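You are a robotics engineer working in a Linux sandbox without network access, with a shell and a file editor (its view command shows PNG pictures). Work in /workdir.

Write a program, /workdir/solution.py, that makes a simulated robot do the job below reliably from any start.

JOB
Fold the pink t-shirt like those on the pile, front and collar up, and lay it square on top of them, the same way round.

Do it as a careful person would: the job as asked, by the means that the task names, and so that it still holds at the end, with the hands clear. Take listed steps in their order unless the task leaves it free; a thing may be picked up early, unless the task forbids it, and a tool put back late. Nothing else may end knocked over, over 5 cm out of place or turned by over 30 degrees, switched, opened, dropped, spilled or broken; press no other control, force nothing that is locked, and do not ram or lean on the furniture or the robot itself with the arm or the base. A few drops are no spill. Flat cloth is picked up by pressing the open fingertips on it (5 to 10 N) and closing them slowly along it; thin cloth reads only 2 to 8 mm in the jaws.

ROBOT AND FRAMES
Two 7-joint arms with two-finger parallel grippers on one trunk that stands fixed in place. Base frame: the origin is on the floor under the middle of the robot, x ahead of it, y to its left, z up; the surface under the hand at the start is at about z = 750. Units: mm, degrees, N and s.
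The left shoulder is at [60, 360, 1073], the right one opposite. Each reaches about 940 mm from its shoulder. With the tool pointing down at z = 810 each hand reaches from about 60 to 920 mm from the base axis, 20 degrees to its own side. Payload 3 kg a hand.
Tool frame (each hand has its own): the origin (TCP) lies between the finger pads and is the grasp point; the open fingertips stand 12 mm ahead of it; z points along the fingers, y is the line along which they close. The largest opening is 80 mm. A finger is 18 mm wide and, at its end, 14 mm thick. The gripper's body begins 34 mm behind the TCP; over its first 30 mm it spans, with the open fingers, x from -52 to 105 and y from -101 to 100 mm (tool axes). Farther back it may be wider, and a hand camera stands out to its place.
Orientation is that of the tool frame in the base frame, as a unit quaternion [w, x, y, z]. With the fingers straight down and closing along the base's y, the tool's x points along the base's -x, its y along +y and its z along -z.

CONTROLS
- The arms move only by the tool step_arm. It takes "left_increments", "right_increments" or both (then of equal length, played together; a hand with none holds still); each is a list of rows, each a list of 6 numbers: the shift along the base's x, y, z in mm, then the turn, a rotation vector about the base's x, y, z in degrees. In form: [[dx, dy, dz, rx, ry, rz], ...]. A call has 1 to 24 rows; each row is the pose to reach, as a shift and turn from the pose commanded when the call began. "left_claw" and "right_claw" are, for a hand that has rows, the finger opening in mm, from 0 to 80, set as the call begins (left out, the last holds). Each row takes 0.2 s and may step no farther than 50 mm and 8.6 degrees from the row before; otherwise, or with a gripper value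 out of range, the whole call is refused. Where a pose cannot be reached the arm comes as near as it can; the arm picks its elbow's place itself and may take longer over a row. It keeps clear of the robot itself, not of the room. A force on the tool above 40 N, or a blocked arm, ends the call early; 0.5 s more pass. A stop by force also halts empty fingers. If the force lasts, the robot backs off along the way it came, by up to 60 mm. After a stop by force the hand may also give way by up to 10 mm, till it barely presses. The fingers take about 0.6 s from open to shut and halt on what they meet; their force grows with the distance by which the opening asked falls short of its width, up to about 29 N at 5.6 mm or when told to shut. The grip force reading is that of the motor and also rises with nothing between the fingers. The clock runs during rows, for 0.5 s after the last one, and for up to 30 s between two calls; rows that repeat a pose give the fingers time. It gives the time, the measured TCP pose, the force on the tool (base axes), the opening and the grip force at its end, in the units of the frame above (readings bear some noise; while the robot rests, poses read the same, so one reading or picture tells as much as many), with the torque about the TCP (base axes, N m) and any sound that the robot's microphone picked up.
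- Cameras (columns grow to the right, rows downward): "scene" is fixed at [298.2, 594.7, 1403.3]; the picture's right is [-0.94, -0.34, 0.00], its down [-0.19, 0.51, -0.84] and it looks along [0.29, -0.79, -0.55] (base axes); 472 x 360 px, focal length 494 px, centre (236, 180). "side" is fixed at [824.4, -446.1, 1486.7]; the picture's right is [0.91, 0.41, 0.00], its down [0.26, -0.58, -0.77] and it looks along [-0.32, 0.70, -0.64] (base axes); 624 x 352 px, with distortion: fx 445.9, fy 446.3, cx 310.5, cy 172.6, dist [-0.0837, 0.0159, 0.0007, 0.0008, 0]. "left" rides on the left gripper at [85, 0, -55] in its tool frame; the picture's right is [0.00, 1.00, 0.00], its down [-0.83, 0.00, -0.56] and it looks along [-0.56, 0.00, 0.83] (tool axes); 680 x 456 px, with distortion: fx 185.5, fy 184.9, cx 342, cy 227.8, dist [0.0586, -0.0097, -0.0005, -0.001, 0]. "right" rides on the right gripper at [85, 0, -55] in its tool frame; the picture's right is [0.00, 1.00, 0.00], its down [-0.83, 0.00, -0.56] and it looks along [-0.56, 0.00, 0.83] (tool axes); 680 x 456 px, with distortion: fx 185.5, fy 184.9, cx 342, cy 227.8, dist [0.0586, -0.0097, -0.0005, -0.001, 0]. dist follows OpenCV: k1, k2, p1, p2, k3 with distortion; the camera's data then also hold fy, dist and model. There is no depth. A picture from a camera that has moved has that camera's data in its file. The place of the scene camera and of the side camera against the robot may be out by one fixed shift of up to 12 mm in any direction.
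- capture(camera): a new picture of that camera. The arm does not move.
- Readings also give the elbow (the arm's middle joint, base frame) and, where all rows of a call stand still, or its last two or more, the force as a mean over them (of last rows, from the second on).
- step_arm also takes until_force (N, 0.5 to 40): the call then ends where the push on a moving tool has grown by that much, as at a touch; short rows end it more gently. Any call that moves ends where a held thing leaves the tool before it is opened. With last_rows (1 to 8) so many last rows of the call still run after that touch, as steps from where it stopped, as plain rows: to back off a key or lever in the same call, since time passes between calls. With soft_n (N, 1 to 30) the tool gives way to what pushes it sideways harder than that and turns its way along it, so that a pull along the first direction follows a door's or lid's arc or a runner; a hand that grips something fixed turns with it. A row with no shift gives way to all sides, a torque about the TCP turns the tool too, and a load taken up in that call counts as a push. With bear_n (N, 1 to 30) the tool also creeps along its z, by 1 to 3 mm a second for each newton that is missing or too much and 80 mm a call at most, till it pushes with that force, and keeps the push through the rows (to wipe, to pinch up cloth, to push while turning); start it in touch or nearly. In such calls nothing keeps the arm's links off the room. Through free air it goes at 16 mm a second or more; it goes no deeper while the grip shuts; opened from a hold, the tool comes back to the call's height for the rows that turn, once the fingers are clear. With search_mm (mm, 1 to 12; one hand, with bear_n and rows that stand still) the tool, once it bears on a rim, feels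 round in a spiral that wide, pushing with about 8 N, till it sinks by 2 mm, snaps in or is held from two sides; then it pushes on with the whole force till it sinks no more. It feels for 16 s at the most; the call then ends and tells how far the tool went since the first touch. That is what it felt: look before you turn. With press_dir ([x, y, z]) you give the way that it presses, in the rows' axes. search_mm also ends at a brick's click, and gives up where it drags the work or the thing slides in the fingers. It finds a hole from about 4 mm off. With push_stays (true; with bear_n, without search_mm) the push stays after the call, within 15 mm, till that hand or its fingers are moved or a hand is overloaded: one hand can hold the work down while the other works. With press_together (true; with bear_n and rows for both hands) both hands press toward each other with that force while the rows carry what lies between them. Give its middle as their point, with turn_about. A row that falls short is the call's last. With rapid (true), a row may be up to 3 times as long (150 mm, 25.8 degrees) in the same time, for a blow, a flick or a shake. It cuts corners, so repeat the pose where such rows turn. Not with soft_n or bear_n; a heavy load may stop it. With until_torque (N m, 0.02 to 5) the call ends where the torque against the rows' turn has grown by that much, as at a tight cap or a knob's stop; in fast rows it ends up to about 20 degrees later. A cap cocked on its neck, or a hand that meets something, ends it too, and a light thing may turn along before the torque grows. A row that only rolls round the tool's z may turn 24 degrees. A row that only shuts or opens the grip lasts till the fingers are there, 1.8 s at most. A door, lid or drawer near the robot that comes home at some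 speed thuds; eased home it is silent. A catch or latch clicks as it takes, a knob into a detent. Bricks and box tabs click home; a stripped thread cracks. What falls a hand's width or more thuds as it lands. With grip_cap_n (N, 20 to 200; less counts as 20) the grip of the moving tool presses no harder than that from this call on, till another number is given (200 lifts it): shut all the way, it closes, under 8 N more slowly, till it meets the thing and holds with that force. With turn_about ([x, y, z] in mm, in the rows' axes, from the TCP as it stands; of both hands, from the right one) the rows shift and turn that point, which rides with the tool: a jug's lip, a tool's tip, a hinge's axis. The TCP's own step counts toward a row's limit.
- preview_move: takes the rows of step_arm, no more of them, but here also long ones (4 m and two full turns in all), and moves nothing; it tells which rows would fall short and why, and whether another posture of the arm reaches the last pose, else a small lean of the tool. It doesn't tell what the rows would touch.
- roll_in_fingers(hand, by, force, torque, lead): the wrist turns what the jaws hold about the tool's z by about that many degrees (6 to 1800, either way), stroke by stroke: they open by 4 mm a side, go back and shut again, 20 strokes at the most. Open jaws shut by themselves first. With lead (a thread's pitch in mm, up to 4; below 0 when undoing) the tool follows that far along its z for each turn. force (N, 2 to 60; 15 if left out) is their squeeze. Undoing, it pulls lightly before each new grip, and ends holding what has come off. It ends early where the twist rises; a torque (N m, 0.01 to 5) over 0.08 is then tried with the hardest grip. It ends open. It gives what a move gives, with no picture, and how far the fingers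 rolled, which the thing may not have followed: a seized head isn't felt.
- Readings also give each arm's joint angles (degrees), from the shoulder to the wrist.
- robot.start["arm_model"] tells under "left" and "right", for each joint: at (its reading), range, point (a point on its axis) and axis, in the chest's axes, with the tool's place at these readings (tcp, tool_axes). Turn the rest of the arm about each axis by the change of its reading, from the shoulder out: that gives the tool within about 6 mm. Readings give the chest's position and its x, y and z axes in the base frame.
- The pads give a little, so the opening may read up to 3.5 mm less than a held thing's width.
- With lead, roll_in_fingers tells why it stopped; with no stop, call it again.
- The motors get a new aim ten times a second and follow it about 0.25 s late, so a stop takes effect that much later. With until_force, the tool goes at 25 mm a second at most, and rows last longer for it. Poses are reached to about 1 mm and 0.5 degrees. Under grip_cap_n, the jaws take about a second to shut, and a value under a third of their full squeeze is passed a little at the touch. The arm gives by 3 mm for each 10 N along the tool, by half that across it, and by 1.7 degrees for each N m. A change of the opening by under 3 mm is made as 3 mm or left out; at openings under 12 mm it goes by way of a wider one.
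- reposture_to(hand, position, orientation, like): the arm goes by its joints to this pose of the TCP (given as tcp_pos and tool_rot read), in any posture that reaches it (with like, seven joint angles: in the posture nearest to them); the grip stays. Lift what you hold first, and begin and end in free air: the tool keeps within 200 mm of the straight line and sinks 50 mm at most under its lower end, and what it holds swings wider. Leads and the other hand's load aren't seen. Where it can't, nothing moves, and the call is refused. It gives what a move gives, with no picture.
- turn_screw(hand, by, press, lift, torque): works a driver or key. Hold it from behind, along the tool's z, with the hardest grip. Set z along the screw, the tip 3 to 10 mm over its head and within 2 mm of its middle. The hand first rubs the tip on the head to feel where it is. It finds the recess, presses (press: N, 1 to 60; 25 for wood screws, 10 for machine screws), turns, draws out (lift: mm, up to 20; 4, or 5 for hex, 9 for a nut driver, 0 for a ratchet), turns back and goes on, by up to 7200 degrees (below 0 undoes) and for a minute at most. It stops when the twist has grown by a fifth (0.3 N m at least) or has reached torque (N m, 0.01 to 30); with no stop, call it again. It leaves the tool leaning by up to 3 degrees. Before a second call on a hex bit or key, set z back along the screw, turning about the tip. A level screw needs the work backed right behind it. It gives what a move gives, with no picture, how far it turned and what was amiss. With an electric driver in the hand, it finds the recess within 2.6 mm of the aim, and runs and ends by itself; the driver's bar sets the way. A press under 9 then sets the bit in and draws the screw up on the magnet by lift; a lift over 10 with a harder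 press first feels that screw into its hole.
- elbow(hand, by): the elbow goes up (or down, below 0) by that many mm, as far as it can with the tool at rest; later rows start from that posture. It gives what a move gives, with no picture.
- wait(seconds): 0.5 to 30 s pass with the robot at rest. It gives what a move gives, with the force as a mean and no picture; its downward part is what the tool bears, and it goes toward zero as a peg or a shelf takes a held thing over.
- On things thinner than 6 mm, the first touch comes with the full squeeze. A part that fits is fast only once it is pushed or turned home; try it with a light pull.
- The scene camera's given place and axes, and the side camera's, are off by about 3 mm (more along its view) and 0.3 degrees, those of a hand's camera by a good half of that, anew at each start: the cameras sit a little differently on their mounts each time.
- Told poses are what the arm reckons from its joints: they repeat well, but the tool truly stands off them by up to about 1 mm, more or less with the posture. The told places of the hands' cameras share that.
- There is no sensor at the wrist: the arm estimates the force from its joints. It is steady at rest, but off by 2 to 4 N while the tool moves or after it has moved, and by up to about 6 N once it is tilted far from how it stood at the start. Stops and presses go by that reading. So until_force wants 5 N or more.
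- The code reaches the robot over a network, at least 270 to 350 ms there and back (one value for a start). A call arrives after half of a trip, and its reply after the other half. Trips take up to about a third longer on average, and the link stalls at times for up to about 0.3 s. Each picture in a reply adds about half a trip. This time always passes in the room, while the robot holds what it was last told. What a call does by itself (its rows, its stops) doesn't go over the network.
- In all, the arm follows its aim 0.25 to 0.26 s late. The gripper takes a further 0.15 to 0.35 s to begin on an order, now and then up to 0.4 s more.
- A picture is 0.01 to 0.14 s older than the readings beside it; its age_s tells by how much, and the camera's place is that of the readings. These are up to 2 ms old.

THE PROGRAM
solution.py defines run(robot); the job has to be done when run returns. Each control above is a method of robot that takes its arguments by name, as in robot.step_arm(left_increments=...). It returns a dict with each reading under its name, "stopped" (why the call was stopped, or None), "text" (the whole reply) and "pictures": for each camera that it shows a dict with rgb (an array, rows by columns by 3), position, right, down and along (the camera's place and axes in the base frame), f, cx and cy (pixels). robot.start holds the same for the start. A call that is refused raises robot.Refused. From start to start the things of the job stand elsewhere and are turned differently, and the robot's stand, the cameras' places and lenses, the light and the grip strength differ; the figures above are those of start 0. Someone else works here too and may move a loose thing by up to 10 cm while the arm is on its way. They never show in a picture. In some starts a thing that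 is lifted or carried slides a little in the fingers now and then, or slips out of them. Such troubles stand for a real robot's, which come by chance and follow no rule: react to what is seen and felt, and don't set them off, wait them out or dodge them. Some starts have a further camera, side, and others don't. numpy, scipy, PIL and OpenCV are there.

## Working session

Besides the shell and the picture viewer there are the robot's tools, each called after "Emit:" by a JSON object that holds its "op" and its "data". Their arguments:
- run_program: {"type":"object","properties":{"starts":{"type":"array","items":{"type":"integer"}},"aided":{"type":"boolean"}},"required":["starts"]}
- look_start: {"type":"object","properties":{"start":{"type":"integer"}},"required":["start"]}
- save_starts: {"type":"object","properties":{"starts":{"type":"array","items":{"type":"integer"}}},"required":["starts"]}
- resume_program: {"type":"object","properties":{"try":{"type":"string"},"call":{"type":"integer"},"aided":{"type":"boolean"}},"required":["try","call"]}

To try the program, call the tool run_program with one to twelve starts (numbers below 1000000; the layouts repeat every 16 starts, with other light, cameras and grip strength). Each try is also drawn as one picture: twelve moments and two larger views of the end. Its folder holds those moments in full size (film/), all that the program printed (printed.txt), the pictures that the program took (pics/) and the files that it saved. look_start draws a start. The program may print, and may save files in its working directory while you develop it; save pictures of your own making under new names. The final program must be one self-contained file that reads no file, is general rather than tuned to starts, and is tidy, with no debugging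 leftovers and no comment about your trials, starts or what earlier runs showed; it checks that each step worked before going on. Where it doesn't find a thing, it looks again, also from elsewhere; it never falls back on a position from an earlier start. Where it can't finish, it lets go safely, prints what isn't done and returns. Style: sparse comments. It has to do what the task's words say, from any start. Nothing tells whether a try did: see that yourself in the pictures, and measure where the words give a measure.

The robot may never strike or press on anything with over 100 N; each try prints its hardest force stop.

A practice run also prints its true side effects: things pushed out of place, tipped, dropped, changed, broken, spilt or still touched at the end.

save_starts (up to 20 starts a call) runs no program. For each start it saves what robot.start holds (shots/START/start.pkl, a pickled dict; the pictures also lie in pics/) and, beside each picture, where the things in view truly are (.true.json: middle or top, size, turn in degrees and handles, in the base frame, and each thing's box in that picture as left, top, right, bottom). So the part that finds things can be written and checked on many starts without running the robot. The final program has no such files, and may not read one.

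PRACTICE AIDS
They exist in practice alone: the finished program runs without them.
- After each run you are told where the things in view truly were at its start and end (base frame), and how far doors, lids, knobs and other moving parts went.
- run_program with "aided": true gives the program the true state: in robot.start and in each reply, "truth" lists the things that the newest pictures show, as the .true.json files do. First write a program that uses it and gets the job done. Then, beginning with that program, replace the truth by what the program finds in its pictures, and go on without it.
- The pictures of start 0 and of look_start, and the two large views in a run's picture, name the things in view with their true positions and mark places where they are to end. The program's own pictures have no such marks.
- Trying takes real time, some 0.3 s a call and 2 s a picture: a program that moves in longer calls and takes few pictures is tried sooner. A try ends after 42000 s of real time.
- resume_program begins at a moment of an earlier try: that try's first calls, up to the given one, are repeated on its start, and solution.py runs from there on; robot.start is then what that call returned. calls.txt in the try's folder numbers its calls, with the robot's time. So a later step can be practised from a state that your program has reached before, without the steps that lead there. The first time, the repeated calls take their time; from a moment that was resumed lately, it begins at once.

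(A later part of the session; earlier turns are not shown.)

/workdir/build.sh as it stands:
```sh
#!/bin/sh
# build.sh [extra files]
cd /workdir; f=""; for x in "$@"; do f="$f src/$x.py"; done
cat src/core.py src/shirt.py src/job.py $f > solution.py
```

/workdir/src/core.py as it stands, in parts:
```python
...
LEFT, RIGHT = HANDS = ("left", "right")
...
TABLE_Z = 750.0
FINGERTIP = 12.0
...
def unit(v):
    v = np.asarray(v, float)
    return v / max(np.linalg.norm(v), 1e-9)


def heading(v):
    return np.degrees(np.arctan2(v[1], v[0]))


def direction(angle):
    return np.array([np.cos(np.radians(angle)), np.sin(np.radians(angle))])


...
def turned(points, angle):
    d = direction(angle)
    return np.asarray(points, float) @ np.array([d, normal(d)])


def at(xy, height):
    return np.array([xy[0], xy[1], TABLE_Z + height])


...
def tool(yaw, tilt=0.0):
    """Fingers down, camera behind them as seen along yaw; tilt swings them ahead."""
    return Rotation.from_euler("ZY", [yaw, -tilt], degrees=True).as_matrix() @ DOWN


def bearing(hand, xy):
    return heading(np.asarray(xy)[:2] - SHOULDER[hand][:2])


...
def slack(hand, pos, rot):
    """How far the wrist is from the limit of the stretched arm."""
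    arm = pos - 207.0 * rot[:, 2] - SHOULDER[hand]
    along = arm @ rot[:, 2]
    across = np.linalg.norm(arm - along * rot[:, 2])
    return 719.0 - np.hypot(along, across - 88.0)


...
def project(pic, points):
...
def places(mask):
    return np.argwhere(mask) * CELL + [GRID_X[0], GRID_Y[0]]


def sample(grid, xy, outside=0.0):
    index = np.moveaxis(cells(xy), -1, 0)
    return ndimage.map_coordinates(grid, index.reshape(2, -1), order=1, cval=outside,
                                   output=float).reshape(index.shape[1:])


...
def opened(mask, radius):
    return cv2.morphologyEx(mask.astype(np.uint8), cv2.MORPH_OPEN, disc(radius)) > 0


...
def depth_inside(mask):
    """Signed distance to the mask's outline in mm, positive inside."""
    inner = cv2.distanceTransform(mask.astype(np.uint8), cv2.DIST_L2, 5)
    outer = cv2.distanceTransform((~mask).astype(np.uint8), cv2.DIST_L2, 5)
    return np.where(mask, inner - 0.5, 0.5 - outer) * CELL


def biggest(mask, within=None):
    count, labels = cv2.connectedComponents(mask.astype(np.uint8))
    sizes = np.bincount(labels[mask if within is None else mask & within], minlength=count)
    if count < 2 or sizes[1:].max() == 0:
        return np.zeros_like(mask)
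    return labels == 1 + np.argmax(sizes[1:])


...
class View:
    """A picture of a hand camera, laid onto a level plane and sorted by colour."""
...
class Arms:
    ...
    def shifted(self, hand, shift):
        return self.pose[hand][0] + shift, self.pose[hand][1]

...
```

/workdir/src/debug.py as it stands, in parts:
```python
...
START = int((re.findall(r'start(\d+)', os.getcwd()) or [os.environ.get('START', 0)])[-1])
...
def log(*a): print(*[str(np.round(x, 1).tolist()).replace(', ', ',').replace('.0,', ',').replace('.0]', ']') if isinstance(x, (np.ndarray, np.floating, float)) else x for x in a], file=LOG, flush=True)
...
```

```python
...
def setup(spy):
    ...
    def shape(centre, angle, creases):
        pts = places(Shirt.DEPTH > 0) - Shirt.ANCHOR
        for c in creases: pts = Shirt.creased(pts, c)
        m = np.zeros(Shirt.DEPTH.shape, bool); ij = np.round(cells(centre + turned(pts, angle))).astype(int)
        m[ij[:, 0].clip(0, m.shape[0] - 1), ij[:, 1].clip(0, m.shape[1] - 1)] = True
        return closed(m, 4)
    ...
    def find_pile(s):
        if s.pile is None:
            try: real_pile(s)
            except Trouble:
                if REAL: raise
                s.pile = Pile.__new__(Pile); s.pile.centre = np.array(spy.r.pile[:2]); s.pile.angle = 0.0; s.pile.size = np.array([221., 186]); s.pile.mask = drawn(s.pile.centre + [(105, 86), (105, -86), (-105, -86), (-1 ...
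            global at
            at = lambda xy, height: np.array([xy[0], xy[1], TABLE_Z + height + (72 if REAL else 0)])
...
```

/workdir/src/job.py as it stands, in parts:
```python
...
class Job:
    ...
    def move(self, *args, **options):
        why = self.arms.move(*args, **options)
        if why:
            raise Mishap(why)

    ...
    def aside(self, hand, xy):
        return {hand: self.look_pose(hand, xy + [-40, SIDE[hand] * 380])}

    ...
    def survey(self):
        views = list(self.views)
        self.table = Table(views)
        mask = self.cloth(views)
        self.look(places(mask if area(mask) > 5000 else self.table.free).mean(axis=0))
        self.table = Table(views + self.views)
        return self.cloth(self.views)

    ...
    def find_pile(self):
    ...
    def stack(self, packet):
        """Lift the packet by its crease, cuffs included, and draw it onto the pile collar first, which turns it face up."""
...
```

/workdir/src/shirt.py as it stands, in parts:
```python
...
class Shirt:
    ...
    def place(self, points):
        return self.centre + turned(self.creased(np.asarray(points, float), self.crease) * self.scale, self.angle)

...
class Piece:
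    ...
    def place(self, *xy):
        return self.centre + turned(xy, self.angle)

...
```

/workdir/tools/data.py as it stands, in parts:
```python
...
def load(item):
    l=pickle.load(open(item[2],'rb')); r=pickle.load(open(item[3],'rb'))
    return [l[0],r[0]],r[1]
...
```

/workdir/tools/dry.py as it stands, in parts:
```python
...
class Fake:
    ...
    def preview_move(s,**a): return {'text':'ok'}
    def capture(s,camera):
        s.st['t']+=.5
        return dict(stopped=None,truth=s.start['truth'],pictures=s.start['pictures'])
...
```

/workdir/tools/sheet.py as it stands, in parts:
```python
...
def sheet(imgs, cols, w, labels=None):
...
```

View /workdir/v/a.png

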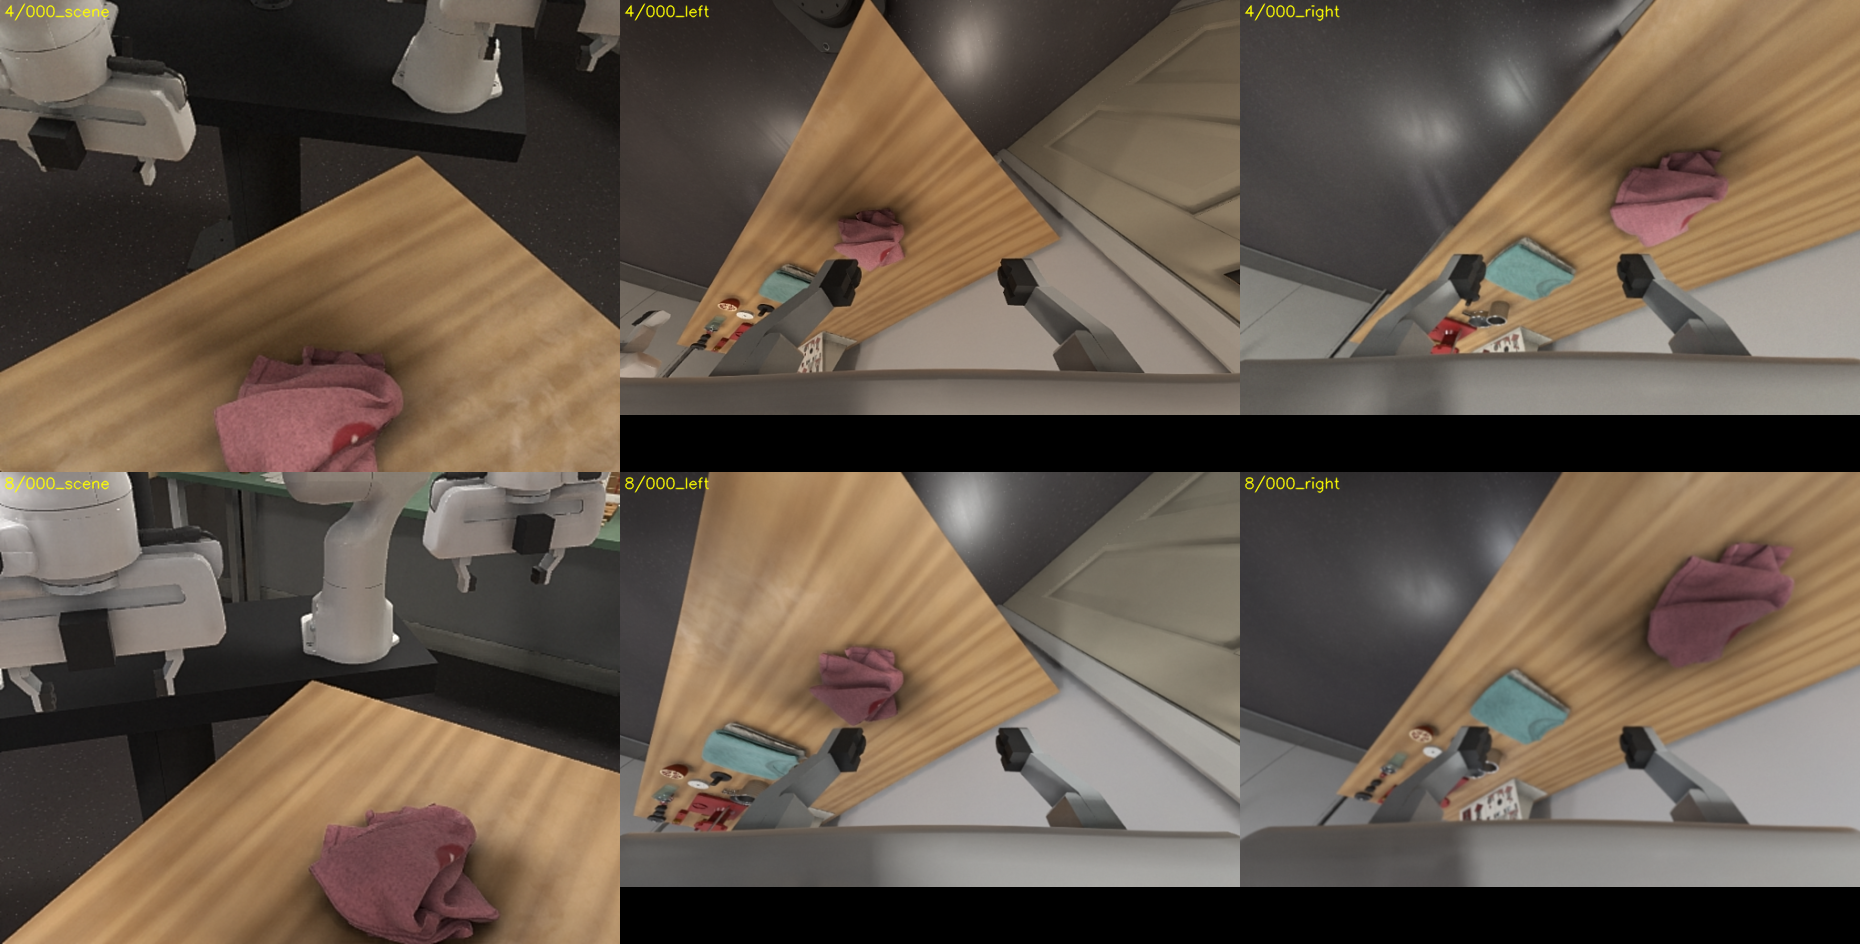

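```bash
cd /workdir && sed -i 's/s.pile.angle = 0.0;/s.pile.angle = 46.0 if START % 16 in (4, 8) else 1.0;/' src/ghost.py && ./build.sh debug var1 ghost && for n in 4 8; do python tools/dry.py $n | grep -vE "cap |SHIRT|front" | cut -c1-170 | head -70; done
```

```text
VARIANT (6, 0, 0.25) 28 (0, 14, 48) 70.0
#1 look<survey t=1.5 +1.5 3r 0s l [744,418,1162] f[0,0,0] g79.9 j3=0 | r [691,25,1162] f[0,0,0] g79.9 j3=4 
#4 view_from_above<find_pile t=3.7 +2.2 2r 0s r [773,-159,1092] f[0,0,0] g79.9 j3=4 
  PILE [937.5,-56.5] angle 47.1 LxW 199.3 171.7
  TRUNK err 13.1 [729.4,235.9] 447.3 scale [43.1,54.6]
#6 press<pinch t=6.5 +2.8 7r 0s l [690,288,774] f[0,0,0] g50.0 j3=0 | r [652,-92,1162] f[0,0,0] g79.9 j3=4 
#7 pinch<pick_up t=7.5 +1.0 1r 0s l [690,288,774] f[0,0,0] g3.0 j3=0 
  place 17.7 [740,-30] 120.0
#8 take_lowest_point<open_out t=12.9 +5.4 23r 0s l [440,490,892] f[0,0,0] g3.0 j3=0 | r [650,89,1052] f[0,0,0] g60.0 j3=4 
#10 press<pinch t=16.1 +3.1 9r 0s r [531,327,764] f[0,0,0] g42.0 j3=4 
#11 pinch<take_lowest_point t=17.1 +1.1 1r 0s r [531,327,764] f[0,0,0] g3.0 j3=4 
  place 19.9 [530,320] -60.0
#12 take_lowest_point<open_out t=22.8 +5.6 24r 0s l [647,173,1052] f[0,0,0] g60.0 j3=0 | r [830,-200,892] f[0,0,0] g3.0 j3=4 
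#14 press<pinch t=25.7 +2.9 8r 0s l [737,-39,764] f[0,0,0] g42.0 j3=0 
#15 pinch<take_lowest_point t=26.8 +1.1 1r 0s l [737,-39,764] f[0,0,0] g3.0 j3=0 
  place 37.9 [810,290] -10
#16 stretch_and_lay<open_out t=29.4 +2.6 9r 0s l [485,462,1152] f[0,0,0] g3.0 j3=0 | r [446,240,1152] f[0,0,0] g3.0 j3=4 
#17 stretch_and_lay<open_out t=30.5 +1.1 1r 0s l [485,463,1152] f[0,0,0] g3.0 j3=0 | r [445,238,1152] f[0,0,0] g3.0 j3=4 
  place -4.7 [840,150] -30
#18 stretch_and_lay<open_out t=34.5 +4.1 16r 0s l [890,244,777] f[0,0,0] g3.0 j3=0 | r [783,55,778] f[0,0,0] g3.0 j3=4 
#19 look<let_go t=37.2 +2.6 9r 0s l [693,425,1162] f[0,0,0] g46.0 j3=0 | r [674,52,1162] f[0,0,0] g46.0 j3=4 
  TRUNK err 10.4 [724.2,213.5] 333.9 scale [76.5,101.2]
  place -14.8 [600,330] 145
#22 press<pinch t=41.0 +3.9 10r 0s l [665,404,762] f[0,0,0] g38.0 j3=0 | r [539,144,762] f[0,0,0] g38.0 j3=4 
#23 pinch<lay_by_hem t=42.1 +1.0 1r 0s l [665,404,762] f[0,0,0] g3.0 j3=0 | r [539,144,762] f[0,0,0] g3.0 j3=4 
#24 lay_by_hem<spread t=45.5 +3.5 13r 0s l [459,608,1172] f[0,0,0] g3.0 j3=0 | r [290,366,1172] f[0,0,0] g3.0 j3=4 
#25 lay_by_hem<spread t=49.2 +3.6 14r 0s l [822,354,772] f[0,0,0] g3.0 j3=0 | r [654,114,772] f[0,0,0] g3.0 j3=4 
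#26 look<let_go t=52.6 +3.5 13r 0s l [617,510,1162] f[0,0,0] g26.0 j3=0 | r [606,139,1162] f[0,0,0] g26.0 j3=4 
  TRUNK err 0.3 [599.9,330] 145.0 scale [99.5,99.6]
  sleeve -1 [668.2,529.6] [668.2,529.6] [559,363.5]
#29 press<pinch t=55.9 +3.2 7r 0s l [668,530,762] f[0,0,0] g38.0 j3=0 | r [542,-70,1162] f[0,0,0] g26.0 j3=4 
#30 pinch<fold t=56.9 +1.0 1r 0s l [668,530,762] f[0,0,0] g3.0 j3=0 
#31 fold<fold t=59.6 +2.6 9r 0s l [559,363,778] f[0,0,0] g3.0 j3=0 
#32 look<let_go t=62.0 +2.5 8r 0s l [617,510,1162] f[0,0,0] g26.0 j3=0 | r [606,139,1162] f[0,0,0] g26.0 j3=4 
  sleeve 1 [433.6,196.1] [433.6,196.1] [555.2,359.3]
#35 press<pinch t=65.5 +3.5 8r 0s l [434,196,762] f[0,0,0] g38.0 j3=0 | r [542,-70,1162] f[0,0,0] g26.0 j3=4 
#36 pinch<fold t=66.5 +1.0 1r 0s l [434,196,762] f[0,0,0] g3.0 j3=0 
#37 fold<fold t=69.2 +2.7 9r 0s l [555,359,786] f[0,0,0] g3.0 j3=0 
#38 look<let_go t=71.7 +2.5 8r 0s l [617,510,1162] f[0,0,0] g26.0 j3=0 | r [606,139,1162] f[0,0,0] g26.0 j3=4 
  SLAB [603.6,327.4] angle 145.0 LxW 399.8 177.9 over 4.9 fill 99.7
#41 press<pinch t=75.7 +4.0 11r 0s l [790,284,767] f[0,0,0] g42.0 j3=0 | r [708,167,767] f[0,0,0] g42.0 j3=4 
#42 pinch<fold t=76.8 +1.0 1r 0s l [790,284,767] f[0,0,0] g3.0 j3=0 | r [708,167,767] f[0,0,0] g3.0 j3=4 
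#43 fold<fold t=80.2 +3.5 13r 0s l [533,464,798] f[0,0,0] g3.0 j3=0 | r [450,348,798] f[0,0,0] g3.0 j3=4 
#44 look<let_go t=83.5 +3.2 12r 0s l [556,553,1162] f[0,0,0] g26.0 j3=0 | r [553,190,1162] f[0,0,0] g26.0 j3=4 
  SLAB [526.2,381.8] angle 144.9 LxW 214.5 177.7 over 3.0 fill 98.4
#47 press<pinch t=87.5 +4.0 11r 0s l [601,329,770] f[0,0,0] g48.0 j3=0 | r [564,-51,1162] f[0,0,0] g26.0 j3=4 
#48 pinch<stack t=88.5 +1.0 1r 0s l [601,329,770] f[0,0,0] g3.0 j3=0 
  SLACK ('left', array([1047.,   76., 1024.]), -88)
#49 stack t=94.2 +5.7 24r 0s l [938,142,1030] f[0,0,0] g3.0 j3=0 
#50 stack t=96.7 +2.5 8r 0s l [1047,76,1024] f[0,0,0] g3.0 j3=0 
  SLACK ('left', array([1047.,   76.,  994.]), -92)
#51 stack t=99.9 +3.2 12r 0s l [871,-112,849] f[0,0,0] g3.0 j3=0 
  SLACK ('left', array([ 871., -112.,  849.]), -28)
#52 stack t=101.4 +1.5 3r 0s l [871,-112,919] f[0,0,0] g44.0 j3=0 
  SLACK ('left', array([ 871., -112.,  919.]), -10)
#53 view_from_above<flaws t=102.6 +1.2 2r 0s r [764,-130,1092] f[0,0,0] g26.0 j3=4 
  SLAB [948.5,-56.6] angle 52.8 LxW 221.8 181.4 over 0.4 fill 99.9
  FLAWS ['it is not square on the pile']
  MISHAP it is not square on the pile
  TRUNK err 2.9 [930.7,-50.8] 405.9 scale [56.2,57]
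#55 press<pinch t=106.4 +3.8 12r 0s l [501,753,1162] f[0,0,0] g44.0 j3=0 | r [868,-73,815] f[0,0,0] g50.0 j3=4 
#56 pinch<pick_up t=107.4 +1.0 1r 0s r [868,-73,815] f[0,0,0] g3.0 j3=4 
#57 pick_up<spread t=109.9 +2.5 8r 0s r [866,-74,1180] f[0,0,0] g3.0 j3=4 
  place 19.9 [530,320] -60.0
#58 take_lowest_point<open_out t=115.5 +5.7 24r 0s l [647,173,1052] f[0,0,0] g60.0 j3=0 | r [830,-200,892] f[0,0,0] g3.0 j3=4 
#60 press<pinch t=118.5 +3.0 8r 0s l [737,-39,764] f[0,0,0] g42.0 j3=0 
#61 pinch<take_lowest_point t=119.5 +1.0 1r 0s l [737,-39,764] f[0,0,0] g3.0 j3=0 
  place 17.7 [740,-30] 120.0
#62 take_lowest_point<open_out t=125.2 +5.7 24r 0s l [465,446,936] f[0,0,0] g3.0 j3=0 | r [675,22,1067] f[0,0,0] g60.0 j3=4 
#63 take_lowest_point<open_out t=126.2 +1.0 1r 0s l [440,490,892] f[0,0,0] g3.0 j3=0 | r [650,89,1052] f[0,0,0] g60.0 j3=4 
VARIANT (-8, 30, 0.3) 0 (0, 27, 72) 70.0
#1 look<survey t=1.2 +1.2 2r 0s l [654,425,1162] f[0,0,0] g79.9 j3=-1 | r [652,64,1162] f[0,0,0] g79.9 j3=5 
#4 view_from_above<find_pile t=3.7 +2.5 3r 0s r [783,-197,1092] f[0,0,0] g79.9 j3=5 
  PILE [871.6,-122.3] angle 47.5 LxW 198.9 168.5
  TRUNK err 13.0 [641.5,244] 442.4 scale [43.1,52.7]
#6 press<pinch t=6.5 +2.8 7r 0s l [612,302,774] f[0,0,0] g50.0 j3=-1 | r [574,-78,1162] f[0,0,0] g79.9 j3=5 
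#7 pinch<pick_up t=7.5 +1.0 1r 0s l [612,302,774] f[0,0,0] g3.0 j3=-1 
  place 33.5 [660,-80] 105.0
#8 take_lowest_point<open_out t=13.2 +5.7 24r 0s l [505,500,892] f[0,0,0] g3.0 j3=-1 | r [648,84,1052] f[0,0,0] g60.0 j3=5 
#10 press<pinch t=16.5 +3.3 10r 0s r [592,179,762] f[0,0,0] g42.0 j3=5 
#11 pinch<take_lowest_point t=17.6 +1.1 1r 0s r [592,179,762] f[0,0,0] g3.0 j3=5 
  place 63.6 [480,300] -60.0
#12 take_lowest_point<open_out t=23.2 +5.7 24r 0s l [572,213,1063] f[0,0,0] g60.0 j3=-1 | r [761,-187,925] f[0,0,0] g3.0 j3=5 
#13 take_lowest_point<open_out t=24.3 +1.1 1r 0s l [597,153,1052] f[0,0,0] g60.0 j3=-1 | r [780,-220,892] f[0,0,0] g3.0 j3=5 
#15 press<pinch t=27.2 +2.9 8r 0s l [614,69,762] f[0,0,0] g42.0 j3=-1 
#16 pinch<take_lowest_point t=28.3 +1.1 1r 0s l [614,69,762] f[0,0,0] g3.0 j3=-1 
  place 52.4 [750,190] -20
#17 stretch_and_lay<open_out t=30.7 +2.4 8r 0s l [479,468,1152] f[0,0,0] g3.0 j3=-1 | r [363,151,1152] f[0,0,0] g3.0 j3=5 
#18 stretch_and_lay<open_out t=31.8 +1.1 1r 0s l [479,469,1152] f[0,0,0] g3.0 j3=-1 | r [363,150,1152] f[0,0,0] g3.0 j3=5 
  place 26.2 [790,100] -30
#19 stretch_and_lay<open_out t=35.8 +4.1 16r 0s l [859,223,778] f[0,0,0] g3.0 j3=-1 | r [719,-23,778] f[0,0,0] g3.0 j3=5 
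#20 look<let_go t=38.5 +2.6 9r 0s l [643,375,1162] f[0,0,0] g46.0 j3=-1 | r [643,15,1162] f[0,0,0] g46.0 j3=5 
  TRUNK err 10.4 [674.2,163.5] 333.9 scale [76.5,101.2]
  place 14.6 [600,250] 150
#23 press<pinch t=42.3 +3.9 10r 0s l [615,354,762] f[0,0,0] g38.0 j3=-1 | r [489,94,762] f[0,0,0] g38.0 j3=5 
#24 pinch<lay_by_hem t=43.4 +1.0 1r 0s l [615,354,762] f[0,0,0] g3.0 j3=-1 | r [489,94,762] f[0,0,0] g3.0 j3=5 
#25 lay_by_hem<spread t=46.6 +3.2 12r 0s l [435,514,1172] f[0,0,0] g3.0 j3=-1 | r [289,261,1172] f[0,0,0] g3.0 j3=5 
#26 lay_by_hem<spread t=50.2 +3.6 14r 0s l [819,293,772] f[0,0,0] g3.0 j3=-1 | r [672,39,772] f[0,0,0] g3.0 j3=5 
#27 look<let_go t=53.7 +3.5 13r 0s l [617,430,1162] f[0,0,0] g26.0 j3=-1 | r [617,69,1162] f[0,0,0] g26.0 j3=5 
  TRUNK err 0.3 [600,250.2] 150.0 scale [99.4,99.6]
  sleeve -1 [636,485.8] [636,485.8] [508.9,281.5]
#30 press<pinch t=57.0 +3.2 7r 0s l [636,486,762] f[0,0,0] g38.0 j3=-1 | r [543,-150,1162] f[0,0,0] g26.0 j3=5 
#31 pinch<fold t=58.0 +1.0 1r 0s l [636,486,762] f[0,0,0] g3.0 j3=-1 
#32 fold<fold t=60.6 +2.6 9r 0s l [509,282,778] f[0,0,0] g3.0 j3=-1 
#33 look<let_go t=63.1 +2.5 8r 0s l [618,430,1162] f[0,0,0] g26.0 j3=-1 | r [617,70,1162] f[0,0,0] g26.0 j3=5 
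  sleeve 1 [411.6,99.2] [411.6,99.2] [527.8,316.6]
#36 press<pinch t=66.5 +3.4 8r 0s l [412,99,762] f[0,0,0] g38.0 j3=-1 | r [543,-150,1162] f[0,0,0] g26.0 j3=5 
#37 pinch<fold t=67.6 +1.0 1r 0s l [412,99,762] f[0,0,0] g3.0 j3=-1 
#38 fold<fold t=70.2 +2.7 9r 0s l [528,317,786] f[0,0,0] g3.0 j3=-1 
#39 look<let_go t=72.7 +2.5 8r 0s l [618,430,1162] f[0,0,0] g26.0 j3=-1 | r [617,70,1162] f[0,0,0] g26.0 j3=5 
  SLAB [603.7,247.8] angle 150.0 LxW 399.7 178.5 over 5.6 fill 99.7
#42 press<pinch t=76.8 +4.0 11r 0s l [793,221,767] f[0,0,0] g42.0 j3=-1 | r [722,97,767] f[0,0,0] g42.0 j3=5 
#43 pinch<fold t=77.8 +1.0 1r 0s l [793,221,767] f[0,0,0] g3.0 j3=-1 | r [722,97,767] f[0,0,0] g3.0 j3=5 
#44 fold<fold t=81.2 +3.5 13r 0s l [520,379,798] f[0,0,0] g3.0 j3=-1 | r [449,255,798] f[0,0,0] g3.0 j3=5 
#45 look<let_go t=84.5 +3.2 12r 0s l [552,468,1162] f[0,0,0] g26.0 j3=-1 | r [552,108,1162] f[0,0,0] g26.0 j3=5 
  SLAB [521.8,295.2] angle 150.0 LxW 214.2 178.5 over 3.7 fill 98.2
#48 press<pinch t=88.0 +3.5 8r 0s l [553,636,1162] f[0,0,0] g26.0 j3=-1 | r [589,254,770] f[0,0,0] g72.0 j3=5 
#49 pinch<stack t=89.0 +1.0 1r 0s r [589,254,770] f[0,0,0] g3.0 j3=5 
  SLACK ('right', array([ 981.,    4., 1011.]), -53)
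#50 stack t=94.7 +5.7 24r 0s r [881,66,1014] f[0,0,0] g3.0 j3=5 
#51 stack t=97.3 +2.7 9r 0s r [981,4,1011] f[0,0,0] g3.0 j3=5 
  SLACK ('right', array([981.,   4., 981.]), -57)
#52 stack t=101.4 +4.0 16r 0s r [824,-174,822] f[0,0,0] g3.0 j3=5 
#53 stack t=102.8 +1.5 3r 0s r [824,-174,892] f[0,0,0] g44.0 j3=5 
#54 view_from_above<flaws t=105.1 +2.2 7r 0s r [774,-164,1092] f[0,0,0] g44.0 j3=5 
  SLAB [866.9,-110.5] angle 45.8 LxW 221.6 181.6 over 0.4 fill 100.0
  FLAWS []
done
done 105 4
```

```bash
cd /workdir && cat > src/probe2.py <<'E'

def far_pose(hand, xy, height, way):
    for slant in range(0, 61, 2):
        rot = tool(way + 180.0, -slant)
        pos = at(xy, height + 7.0 * np.sin(np.radians(slant))) - FINGERTIP * rot[:, 2]
        if slack(hand, pos, rot) > 10: break
    log('  slant', slant, 'slack', slack(hand, pos, rot))
    return pos, rot
def piles(s, tag):
    for cam in HANDS:
        r = s.arms.robot.capture(camera=cam)
        log(tag, cam, [(t['name'][7:12], t['centre'], t['yaw'], t['tilt']) for t in r['truth'] if 'folded' in t['name']])
def work(s):
    s.survey(); s.find_pile(); arms = s.arms; p = s.pile; piles(s, 'before')
    force = [4, 8, 15][(START // 16) % 3]
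    xy = p.place(-58, 0); left = direction(p.angle + 90); way = bearing(RIGHT, xy)
    pose = far_pose(RIGHT, xy, 42, way); up = lambda pose, d: (pose[0] + [0, 0, d], pose[1])
    s.move([{RIGHT: up(pose, 200)}, {RIGHT: up(pose, 60)}, ({RIGHT: up(pose, 10)}, 25)], {RIGHT: 80}, 100)
    log(arms.move([({RIGHT: up(pose, -15)}, 5)], until_force=6))
    log(arms.move([2, ({RIGHT: arms.shifted(RIGHT, [*(110 * left), 0])}, 8)], bear_n=force, press_dir=[0, 0, -1]))
    s.move([{RIGHT: arms.shifted(RIGHT, [0, 0, 80])}])
    s.find_pile(); piles(s, 'dragged')
    q = s.pile; back = p.centre - q.centre; way = heading(back); go = np.linalg.norm(back)
    if go < 30: return
    start = q.centre - (86 + 25) * unit(back); end = p.centre - (86 + 15) * unit(back)
    a, b = far_pose(LEFT, start, 14, way), far_pose(LEFT, end, 14, way)
    a = (b[0] + [*(start - end), 0], b[1])
    s.move([s.aside(RIGHT, q.centre), {LEFT: up(a, 250)}, {LEFT: up(a, 60)}, ({LEFT: a}, 20), ({LEFT: b}, 10), ({LEFT: (b[0] - [*(30 * unit(back)), 0], b[1])}, 20), {LEFT: (b[0] - [*(80 * unit(back)), -200], b[1])}], {LEFT: 80}, 100)
    s.find_pile(); piles(s, 'pushed')
Job.work = work
def setup(spy): spy.cap = 60
E
./build.sh debug probe2 && sed -i 's/def capture(s,camera):/def capture(s,camera,**k):/' tools/dry.py && python tools/dry.py 4 8 | cut -c1-200
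```

```text
#1 look<survey t=1.5 +1.5 3r 0s l [744,418,1162] f[0,0,0] g79.9 j3=0 | r [691,25,1162] f[0,0,0] g79.9 j3=4 
#3 cap right [[698,190,753],[727,244,752],[789,204,751],[626,308,752]] neck [745,292,752] open 0.22 top 815.0
#4 view_from_above<find_pile t=3.7 +2.2 2r 0s r [773,-159,1092] f[0,0,0] g79.9 j3=4 
#5 cap right [[698,190,753],[727,244,752],[789,204,751],[626,308,752]] neck [745,292,752] open 0.22 top 815.0
  PILE [937.5,-56.5] angle 47.1 LxW 199.3 171.7
before left [('teal ', [958.0, -53.0, 781.0], -44.0, 0), ('cream', [962.0, -43.0, 760.0], -46.0, 0)]
#7 cap right [[698,190,753],[727,244,752],[789,204,751],[626,308,752]] neck [745,292,752] open 0.22 top 815.0
before right [('teal ', [958.0, -53.0, 781.0], -44.0, 0), ('cream', [962.0, -43.0, 760.0], -46.0, 0)]
  slant 28 slack 10.6
#8  t=8.9 +5.2 14r 0s r [893,-101,816] f[0,0,0] g80.0 j3=4 
#9  t=10.7 +1.8 5r 0s r [893,-101,791] f[0,0,0] g80.0 j3=4 
None
#10  t=14.8 +4.0 16r 0s r [812,-26,791] f[0,0,0] g80.0 j3=4 
None
#11  t=16.0 +1.2 2r 0s r [812,-26,871] f[0,0,0] g80.0 j3=4 
#12 view_from_above<find_pile t=18.9 +2.9 10r 0s r [764,-130,1092] f[0,0,0] g80.0 j3=4 
#13 cap right [[698,190,753],[727,244,752],[789,204,751],[626,308,752]] neck [745,292,752] open 0.22 top 815.0
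  PILE [937.5,-56.5] angle 47.1 LxW 199.3 171.7
dragged left [('teal ', [958.0, -53.0, 781.0], -44.0, 0), ('cream', [962.0, -43.0, 760.0], -46.0, 0)]
#15 cap right [[698,190,753],[727,244,752],[789,204,751],[626,308,752]] neck [745,292,752] open 0.22 top 815.0
dragged right [('teal ', [958.0, -53.0, 781.0], -44.0, 0), ('cream', [962.0, -43.0, 760.0], -46.0, 0)]
done
done 19 1
#1 look<survey t=1.2 +1.2 2r 0s l [654,425,1162] f[0,0,0] g79.9 j3=-1 | r [652,64,1162] f[0,0,0] g79.9 j3=5 
#3 cap right [[606,198,753],[644,247,752],[698,198,751],[554,326,751]] neck [669,292,752] open 0.22 top 815.0
#4 view_from_above<find_pile t=3.7 +2.5 3r 0s r [783,-197,1092] f[0,0,0] g79.9 j3=5 
#5 cap right [[606,198,753],[644,247,752],[698,198,751],[554,326,751]] neck [669,292,752] open 0.22 top 815.0
  PILE [871.6,-122.3] angle 47.5 LxW 198.9 168.5
before left [('teal ', [887.0, -124.0, 781.0], -44.0, 0), ('cream', [891.0, -114.0, 760.0], -46.0, 0)]
#7 cap right [[606,198,753],[644,247,752],[698,198,751],[554,326,751]] neck [669,292,752] open 0.22 top 815.0
before right [('teal ', [887.0, -124.0, 781.0], -44.0, 0), ('cream', [891.0, -114.0, 760.0], -46.0, 0)]
  slant 2 slack 14.9
#8  t=8.9 +5.2 14r 0s r [832,-165,814] f[0,0,0] g80.0 j3=5 
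#9  t=10.7 +1.8 5r 0s r [832,-165,789] f[0,0,0] g80.0 j3=5 
None
#10  t=14.8 +4.0 16r 0s r [751,-91,789] f[0,0,0] g80.0 j3=5 
None
#11  t=16.0 +1.2 2r 0s r [751,-91,869] f[0,0,0] g80.0 j3=5 
#12 view_from_above<find_pile t=18.9 +2.9 10r 0s r [774,-164,1092] f[0,0,0] g80.0 j3=5 
#13 cap right [[606,198,753],[644,247,752],[698,198,751],[554,326,751]] neck [669,292,752] open 0.22 top 815.0
  PILE [871.6,-122.3] angle 47.5 LxW 198.9 168.5
dragged left [('teal ', [887.0, -124.0, 781.0], -44.0, 0), ('cream', [891.0, -114.0, 760.0], -46.0, 0)]
#15 cap right [[606,198,753],[644,247,752],[698,198,751],[554,326,751]] neck [669,292,752] open 0.22 top 815.0
dragged right [('teal ', [887.0, -124.0, 781.0], -44.0, 0), ('cream', [891.0, -114.0, 760.0], -46.0, 0)]
done
done 19 1
```

Emit:
{"op": "run_program", "data": {"starts": [4,20,36,24], "aided": true}}

```text
start 4: the program ran to its end; ended at 21 s after 12 calls; force stops 0; side effects: tee pile was pushed out of place; picture: runs/018_start4/film.png
truly, at the start (base frame, mm): pink t-shirt middle [727.0, 237.0, 772.0], its own corners (two of the hem, then the upper outer ends) [[698.0, 190.0, 753.0], [727.0, 244.0, 752.0], [789.0, 204.0, 751.0], [626.0, 308.0, 752.0]], the middle of its top edge [745.0, 292.0, 752.0], 22% lying open; folded teal t-shirt middle [958.0, -53.0, 781.0], turned -44.0 degrees; folded cream t-shirt middle [962.0, -43.0, 760.0], turned -46.0 degrees
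truly, at the end (base frame, mm): pink t-shirt middle [727.0, 237.0, 772.0], its own corners (two of the hem, then the upper outer ends) [[698.0, 190.0, 753.0], [727.0, 244.0, 752.0], [789.0, 204.0, 751.0], [626.0, 308.0, 752.0]], the middle of its top edge [745.0, 292.0, 752.0], 22% lying open; folded teal t-shirt middle [881.0, 20.0, 781.0], turned -45.0 degrees; light switch rocker middle [838.0, 697.0, 1193.0], turned to 7.0 degrees (shut -7.0, open 7.0); folded cream t-shirt middle [887.0, 28.0, 760.0], turned -47.0 degrees; pomegranate half middle [1043.0, -350.0, 763.0], turned -45.0 degrees
truly, parts that move: light switch rocker turns from -7 (shut) to 7 (open) degrees: 7 at the start, 7 to 7 on the way, 7 at the end
crash 21 63

start 20: the program ran to its end; ended at 21 s after 12 calls; force stops 0; side effects: tee pile was pushed out of place; picture: runs/018_start20/film.png
truly, at the start (base frame, mm): pink t-shirt middle [727.0, 237.0, 772.0], its own corners (two of the hem, then the upper outer ends) [[698.0, 190.0, 753.0], [727.0, 244.0, 752.0], [789.0, 204.0, 751.0], [626.0, 308.0, 752.0]], the middle of its top edge [745.0, 292.0, 752.0], 22% lying open
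truly, at the end (base frame, mm): pink t-shirt middle [727.0, 237.0, 772.0], its own corners (two of the hem, then the upper outer ends) [[698.0, 190.0, 753.0], [727.0, 244.0, 752.0], [789.0, 204.0, 751.0], [626.0, 308.0, 752.0]], the middle of its top edge [745.0, 292.0, 752.0], 22% lying open; folded teal t-shirt middle [879.0, 21.0, 781.0], turned -44.0 degrees; folded cream t-shirt middle [883.0, 30.0, 760.0], turned -46.0 degrees; pomegranate half middle [1043.0, -350.0, 763.0], turned -45.0 degrees
crash 21 62

start 36: the program ran to its end; ended at 20 s after 12 calls; force stops 0; side effects: tee pile was pushed out of place; picture: runs/018_start36/film.png
truly, at the start (base frame, mm): pink t-shirt middle [727.0, 237.0, 772.0], its own corners (two of the hem, then the upper outer ends) [[698.0, 190.0, 753.0], [727.0, 244.0, 752.0], [789.0, 204.0, 751.0], [626.0, 308.0, 752.0]], the middle of its top edge [745.0, 292.0, 752.0], 22% lying open; folded teal t-shirt middle [958.0, -53.0, 781.0], turned -44.0 degrees; light switch rocker middle [838.0, 697.0, 1193.0], turned to 7.0 degrees (shut -7.0, open 7.0); folded cream t-shirt middle [962.0, -43.0, 760.0], turned -46.0 degrees
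truly, at the end (base frame, mm): pink t-shirt middle [727.0, 237.0, 772.0], its own corners (two of the hem, then the upper outer ends) [[698.0, 190.0, 753.0], [727.0, 244.0, 752.0], [789.0, 204.0, 751.0], [626.0, 308.0, 752.0]], the middle of its top edge [745.0, 292.0, 752.0], 22% lying open; folded teal t-shirt middle [878.0, 21.0, 781.0], turned -44.0 degrees; light switch rocker middle [838.0, 697.0, 1193.0], turned to 7.0 degrees (shut -7.0, open 7.0); folded cream t-shirt middle [883.0, 30.0, 760.0], turned -47.0 degrees; pomegranate half middle [1043.0, -350.0, 763.0], turned -45.0 degrees
truly, parts that move: light switch rocker turns from -7 (shut) to 7 (open) degrees: 7 at the start, 7 to 7 on the way, 7 at the end
crash 20 61

start 24: the program ran to its end; ended at 35 s after 21 calls; force stops 0; side effects: none; picture: runs/018_start24/film.png
truly, at the start (base frame, mm): pink t-shirt middle [642.0, 240.0, 772.0], its own corners (two of the hem, then the upper outer ends) [[606.0, 198.0, 753.0], [644.0, 247.0, 752.0], [698.0, 198.0, 751.0], [554.0, 326.0, 751.0]], the middle of its top edge [669.0, 292.0, 752.0], 22% lying open
truly, at the end (base frame, mm): pink t-shirt middle [642.0, 240.0, 772.0], its own corners (two of the hem, then the upper outer ends) [[606.0, 198.0, 753.0], [644.0, 247.0, 752.0], [698.0, 198.0, 751.0], [554.0, 326.0, 751.0]], the middle of its top edge [669.0, 292.0, 752.0], 22% lying open; folded teal t-shirt middle [880.0, -116.0, 781.0], turned -45.0 degrees; folded cream t-shirt middle [883.0, -105.0, 760.0], turned -46.0 degrees
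done 33 102
```

```bash
cd /workdir; cut -c1-220 runs/018_start4/log.txt; cut -c1-220 runs/018_start24/log.txt | grep -v "cap "
```

```text
#1 look<survey t=3.3 +3.3 3r 6s l [744,418,1161] f[-1,0,-1] g79.9 j3=1 | r [691,25,1162] f[-1,1,-1] g79.9 j3=5 
#3 cap right [[698,190,753],[727,244,752],[789,204,751],[626,308,752]] neck [745,292,752] open 0.22 top 815.0
#4 view_from_above<find_pile t=6.4 +3.1 2r 4s r [771,-156,1092] f[0,0,-2] g79.9 j3=1 
#5 cap right [[698,190,753],[727,244,752],[789,204,751],[626,308,752]] neck [745,292,752] open 0.22 top 815.0
  PILE [945.8,-59.6] angle 47.3 LxW 203.8 170.4
before left [('teal ', [958.0, -53.0, 781.0], -44.0, 0), ('cream', [962.0, -43.0, 760.0], -46.0, 0)]
#7 cap right [[698,190,753],[727,244,752],[789,204,751],[626,308,752]] neck [745,292,752] open 0.22 top 815.0
before right [('teal ', [958.0, -53.0, 781.0], -44.0, 0), ('cream', [962.0, -43.0, 760.0], -46.0, 0)]
  slant 32 slack 11.2
#8  t=11.8 +5.4 14r 8s r [900,-105,816] f[0,-2,-2] g79.9 j3=21 
#9  t=13.5 +1.7 5r 5s r [901,-105,806] f[-1,0,0] g79.9 j3=21 stopped in row 4 (right hand): the force on the tool changed by as much as was asked; the commanded pose now l
stopped in row 4 (right hand): the force on the tool changed by as much as was asked; the commanded pose now lies on the row's line, as far along as the tool got
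#10  t=17.5 +4.0 16r 18s r [820,-29,801] f[2,-3,4] g79.9 j3=12 
None
#11  t=18.7 +1.2 2r 5s r [819,-31,878] f[1,0,0] g79.9 j3=16 
#12 view_from_above<find_pile t=21.2 +2.5 10r 6s r [782,-102,1021] f[-1,0,-2] g79.9 j3=-18 
Traceback (most recent call last):
  File "solution.py", line 1246, in run
    try: robot.job = Job(robot); robot.job.work(); end = 'done'
                                 ~~~~~~~~~~~~~~^^
  File "solution.py", line 1275, in work
    s.find_pile(); piles(s, 'dragged')
    ~~~~~~~~~~~^^
  File "solution.py", line 769, in find_pile
    view = self.view_from_above(self.spot + shift if near is None else near, Pile.HEIGHT)
  File "solution.py", line 759, in view_from_above
    self.move([{hand: self.look_pose(hand, xy + [50, 0], 330)}], stride=130)
    ~~~~~~~~~^^^^^^^^^^^^^^^^^^^^^^^^^^^^^^^^^^^^^^^^^^^^^^^^^^^^^^^^^^^^^^^
  File "solution.py", line 700, in move
    raise Mishap(why)
<run_path>.Mishap: an arm fell short

crash
#1 look<survey t=2.1 +2.1 2r 4s l [656,423,1162] f[2,0,0] g79.9 j3=-1 | r [655,62,1162] f[2,0,1] g79.9 j3=6 
#4 view_from_above<find_pile t=4.9 +2.8 3r 4s r [780,-191,1092] f[-2,-1,3] g79.9 j3=1 
  PILE [878.5,-128.4] angle 47.7 LxW 204.3 171.3
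before left [('teal ', [887.0, -124.0, 781.0], -44.0, 0), ('cream', [891.0, -114.0, 760.0], -46.0, 0)]
before right [('teal ', [887.0, -124.0, 781.0], -44.0, 0), ('cream', [891.0, -114.0, 760.0], -46.0, 0)]
  slant 4 slack 16.7
#8  t=10.2 +5.3 14r 8s r [839,-171,814] f[0,0,0] g79.9 j3=21 
#9  t=12.0 +1.8 5r 6s r [838,-172,802] f[0,-1,1] g79.9 j3=20 stopped in row 4 (right hand): the force on the tool changed by as much as was asked; the commanded pose now l
stopped in row 4 (right hand): the force on the tool changed by as much as was asked; the commanded pose now lies on the row's line, as far along as the tool got
#10  t=16.0 +4.0 16r 18s r [759,-98,798] f[3,-3,8] g79.9 j3=21 
None
#11  t=17.4 +1.4 2r 6s r [757,-98,873] f[1,0,1] g79.9 j3=24 
#12 view_from_above<find_pile t=20.2 +2.8 10r 6s r [774,-168,1087] f[1,0,0] g79.9 j3=-4 
  PILE [802.6,-61.4] angle 45.0 LxW 204.2 171.7
dragged left [('teal ', [810.0, -55.0, 781.0], -46.0, 0), ('cream', [817.0, -47.0, 760.0], -49.0, 0)]
dragged right [('teal ', [810.0, -55.0, 781.0], -46.0, 0), ('cream', [817.0, -47.0, 760.0], -49.0, 0)]
  slant 0 slack 55.3
  slant 22 slack 13.9
#16  t=27.6 +7.4 24r 12s l [743,-8,779] f[-2,2,4] g79.9 j3=22 | r [761,-440,1158] f[0,1,1] g79.9 j3=-9 
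#17  t=31.1 +3.5 13r 12s l [739,-6,977] f[0,-1,0] g79.9 j3=30 | r [761,-440,1158] f[-1,0,2] g79.9 j3=-9 
#18 view_from_above<find_pile t=33.2 +2.1 3r 4s r [751,-98,1088] f[1,1,-1] g79.9 j3=-1 
  PILE [870.8,-119.5] angle 46.1 LxW 203.2 170.7
pushed left [('teal ', [880.0, -116.0, 781.0], -45.0, 0), ('cream', [883.0, -105.0, 760.0], -46.0, 0)]
pushed right [('teal ', [880.0, -116.0, 781.0], -45.0, 0), ('cream', [883.0, -105.0, 760.0], -46.0, 0)]
done
```

View /workdir/runs/018_start24/film.png

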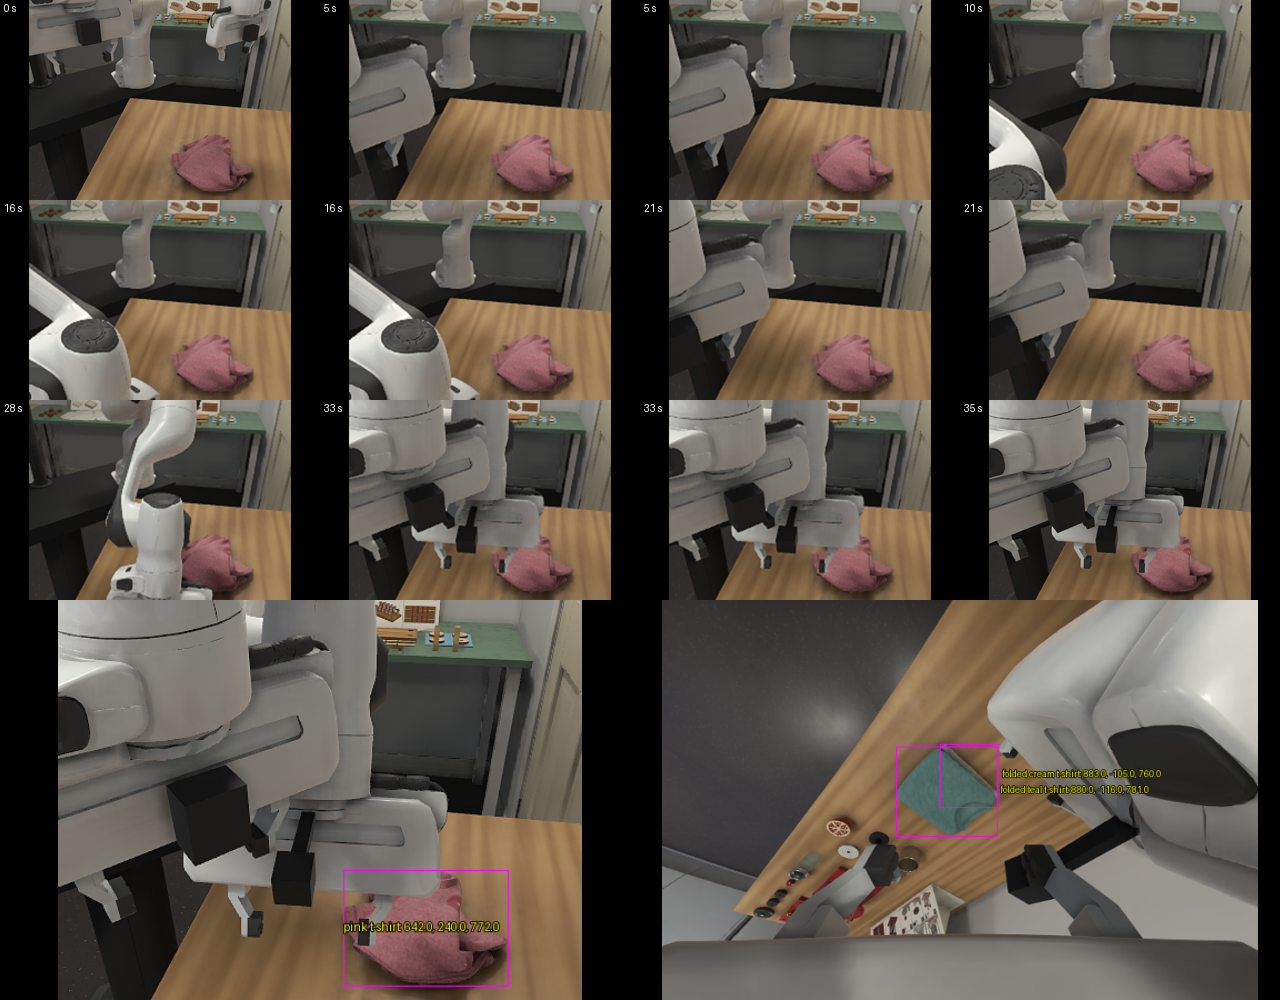

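```bash
cd /workdir && python - <<'E'
import re,glob,numpy as np
out=[]
for d in sorted(glob.glob('runs/01[67]_*')):
    pos={}; L=open(d+'/log.txt').read().split('\n')
    for i,l in enumerate(L):
        if not l.startswith('#'): continue
        for h,x,y,z in re.findall(r'([lr]) \[(-?\d+),(-?\d+),(\d+)\] f',l): pos[h]=np.array([x,y],float)
        if 'pinch<take_lowest' in l: out.append((int(np.linalg.norm(pos['l']-pos['r'])),d[-3:]))
print([o[0] for o in sorted(out)])
E
cat > tools/stereo.py <<'E'
import sys,pickle,numpy as np,cv2
sys.path.insert(0,'/workdir/tools'); from sheet import sheet
exec(''.join(open('/workdir/src/%s.py'%n).read() for n in('core','shirt')))
def relief(pics,centre,angle,heights,half=(130,115)):
    zone=centre+turned(np.stack(np.meshgrid(np.arange(half[0],-half[0],-1.5),np.arange(half[1],-half[1],-1.5),indexing='ij'),-1),angle)
    greys=[np.log(p['rgb'].astype(np.float32).sum(axis=2)+12) for p in pics]; S=[]
    for h in heights:
        P=np.dstack([zone,np.full(zone.shape[:2],TABLE_Z+h)]); d=[]
        for p,g in zip(pics,greys):
            im=cv2.remap(g,*project(p,P),cv2.INTER_LINEAR); im=cv2.GaussianBlur(im,(0,0),1.0)-cv2.GaussianBlur(im,(0,0),4.0)
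            d.append(im/np.sqrt(cv2.GaussianBlur(im*im,(0,0),4.0)+1e-5))
        S.append(cv2.GaussianBlur(d[0]*d[1],(0,0),6.0))
    S=np.array(S); return zone,heights[S.argmax(0)],S.max(0)
if __name__=='__main__':
    ims=[]
    for x in sys.argv[2:]:
        s,n=x.split(':'); n=int(n); d='/workdir/runs/%s_start%s/'%(sys.argv[1],s)
        l=pickle.load(open(d+'cap%03d_left.pkl'%(n-1),'rb'))[0]; r,t=pickle.load(open(d+'cap%03d_right.pkl'%n,'rb'))
        m=biggest(opened(View(r,20).pink&View(l,20).pink,4)); zone,H,S=relief([l,r],places(m).mean(0),0,np.arange(-6,90,2.),(140,140))
        inside=sample(depth_inside(m),zone)>8
        print(x,'true',t['top_z']-750,'pct',np.percentile(H[inside],[50,90,97,99]),'score',np.median(S[inside]).round(2))
        ims.append(cv2.applyColorMap(np.clip(H*3,0,255).astype(np.uint8),cv2.COLORMAP_JET)*inside[...,None].astype(np.uint8))
    cv2.imwrite('/workdir/v/a.png',sheet(ims,4,300,sys.argv[2:]))
E
python tools/stereo.py 017 128:067 129:081 130:066 133:055 134:105 137:069 140:094 141:056 143:055 135:056 139:064
```

```text
[143, 180, 180, 185, 203, 211, 219, 220, 224, 226, 232, 236, 236, 237, 237, 241, 242, 243, 245, 247, 248, 249, 250, 252, 252, 256, 256, 257, 262, 263, 269, 275, 282, 293, 318, 324, 330, 344, 345, 347, 355, 357, 358, 359, 369, 371, 375, 375, 376, 377, 378, 379, 379, 380, 383, 386, 390, 393, 395, 397, 398, 399, 400, 400, 401, 410, 412, 418, 419, 419, 420, 422, 423, 427, 428, 431, 436, 438, 441, 444, 446, 446, 450, 453, 455, 457, 463, 472]
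128:067 true 47.0 pct [26. 40. 84. 88.] score 0.63
129:081 true 50.0 pct [28. 42. 68. 78.] score 0.52
130:066 true 53.0 pct [34. 62. 80. 88.] score 0.38
133:055 true 47.0 pct [28. 60. 78. 86.] score 0.45
134:105 true 44.0 pct [34. 56. 76. 80.] score 0.39
137:069 true 45.0 pct [26. 36. 40. 40.] score 0.65
140:094 true 48.0 pct [40. 48. 74. 88.] score 0.56
141:056 true 51.0 pct [42. 72. 86. 88.] score 0.36
143:055 true 45.0 pct [28. 44. 76. 82.] score 0.54
135:056 true 45.0 pct [30. 42. 52. 64.] score 0.55
139:064 true 47.0 pct [32. 76. 88. 88.] score 0.42
```

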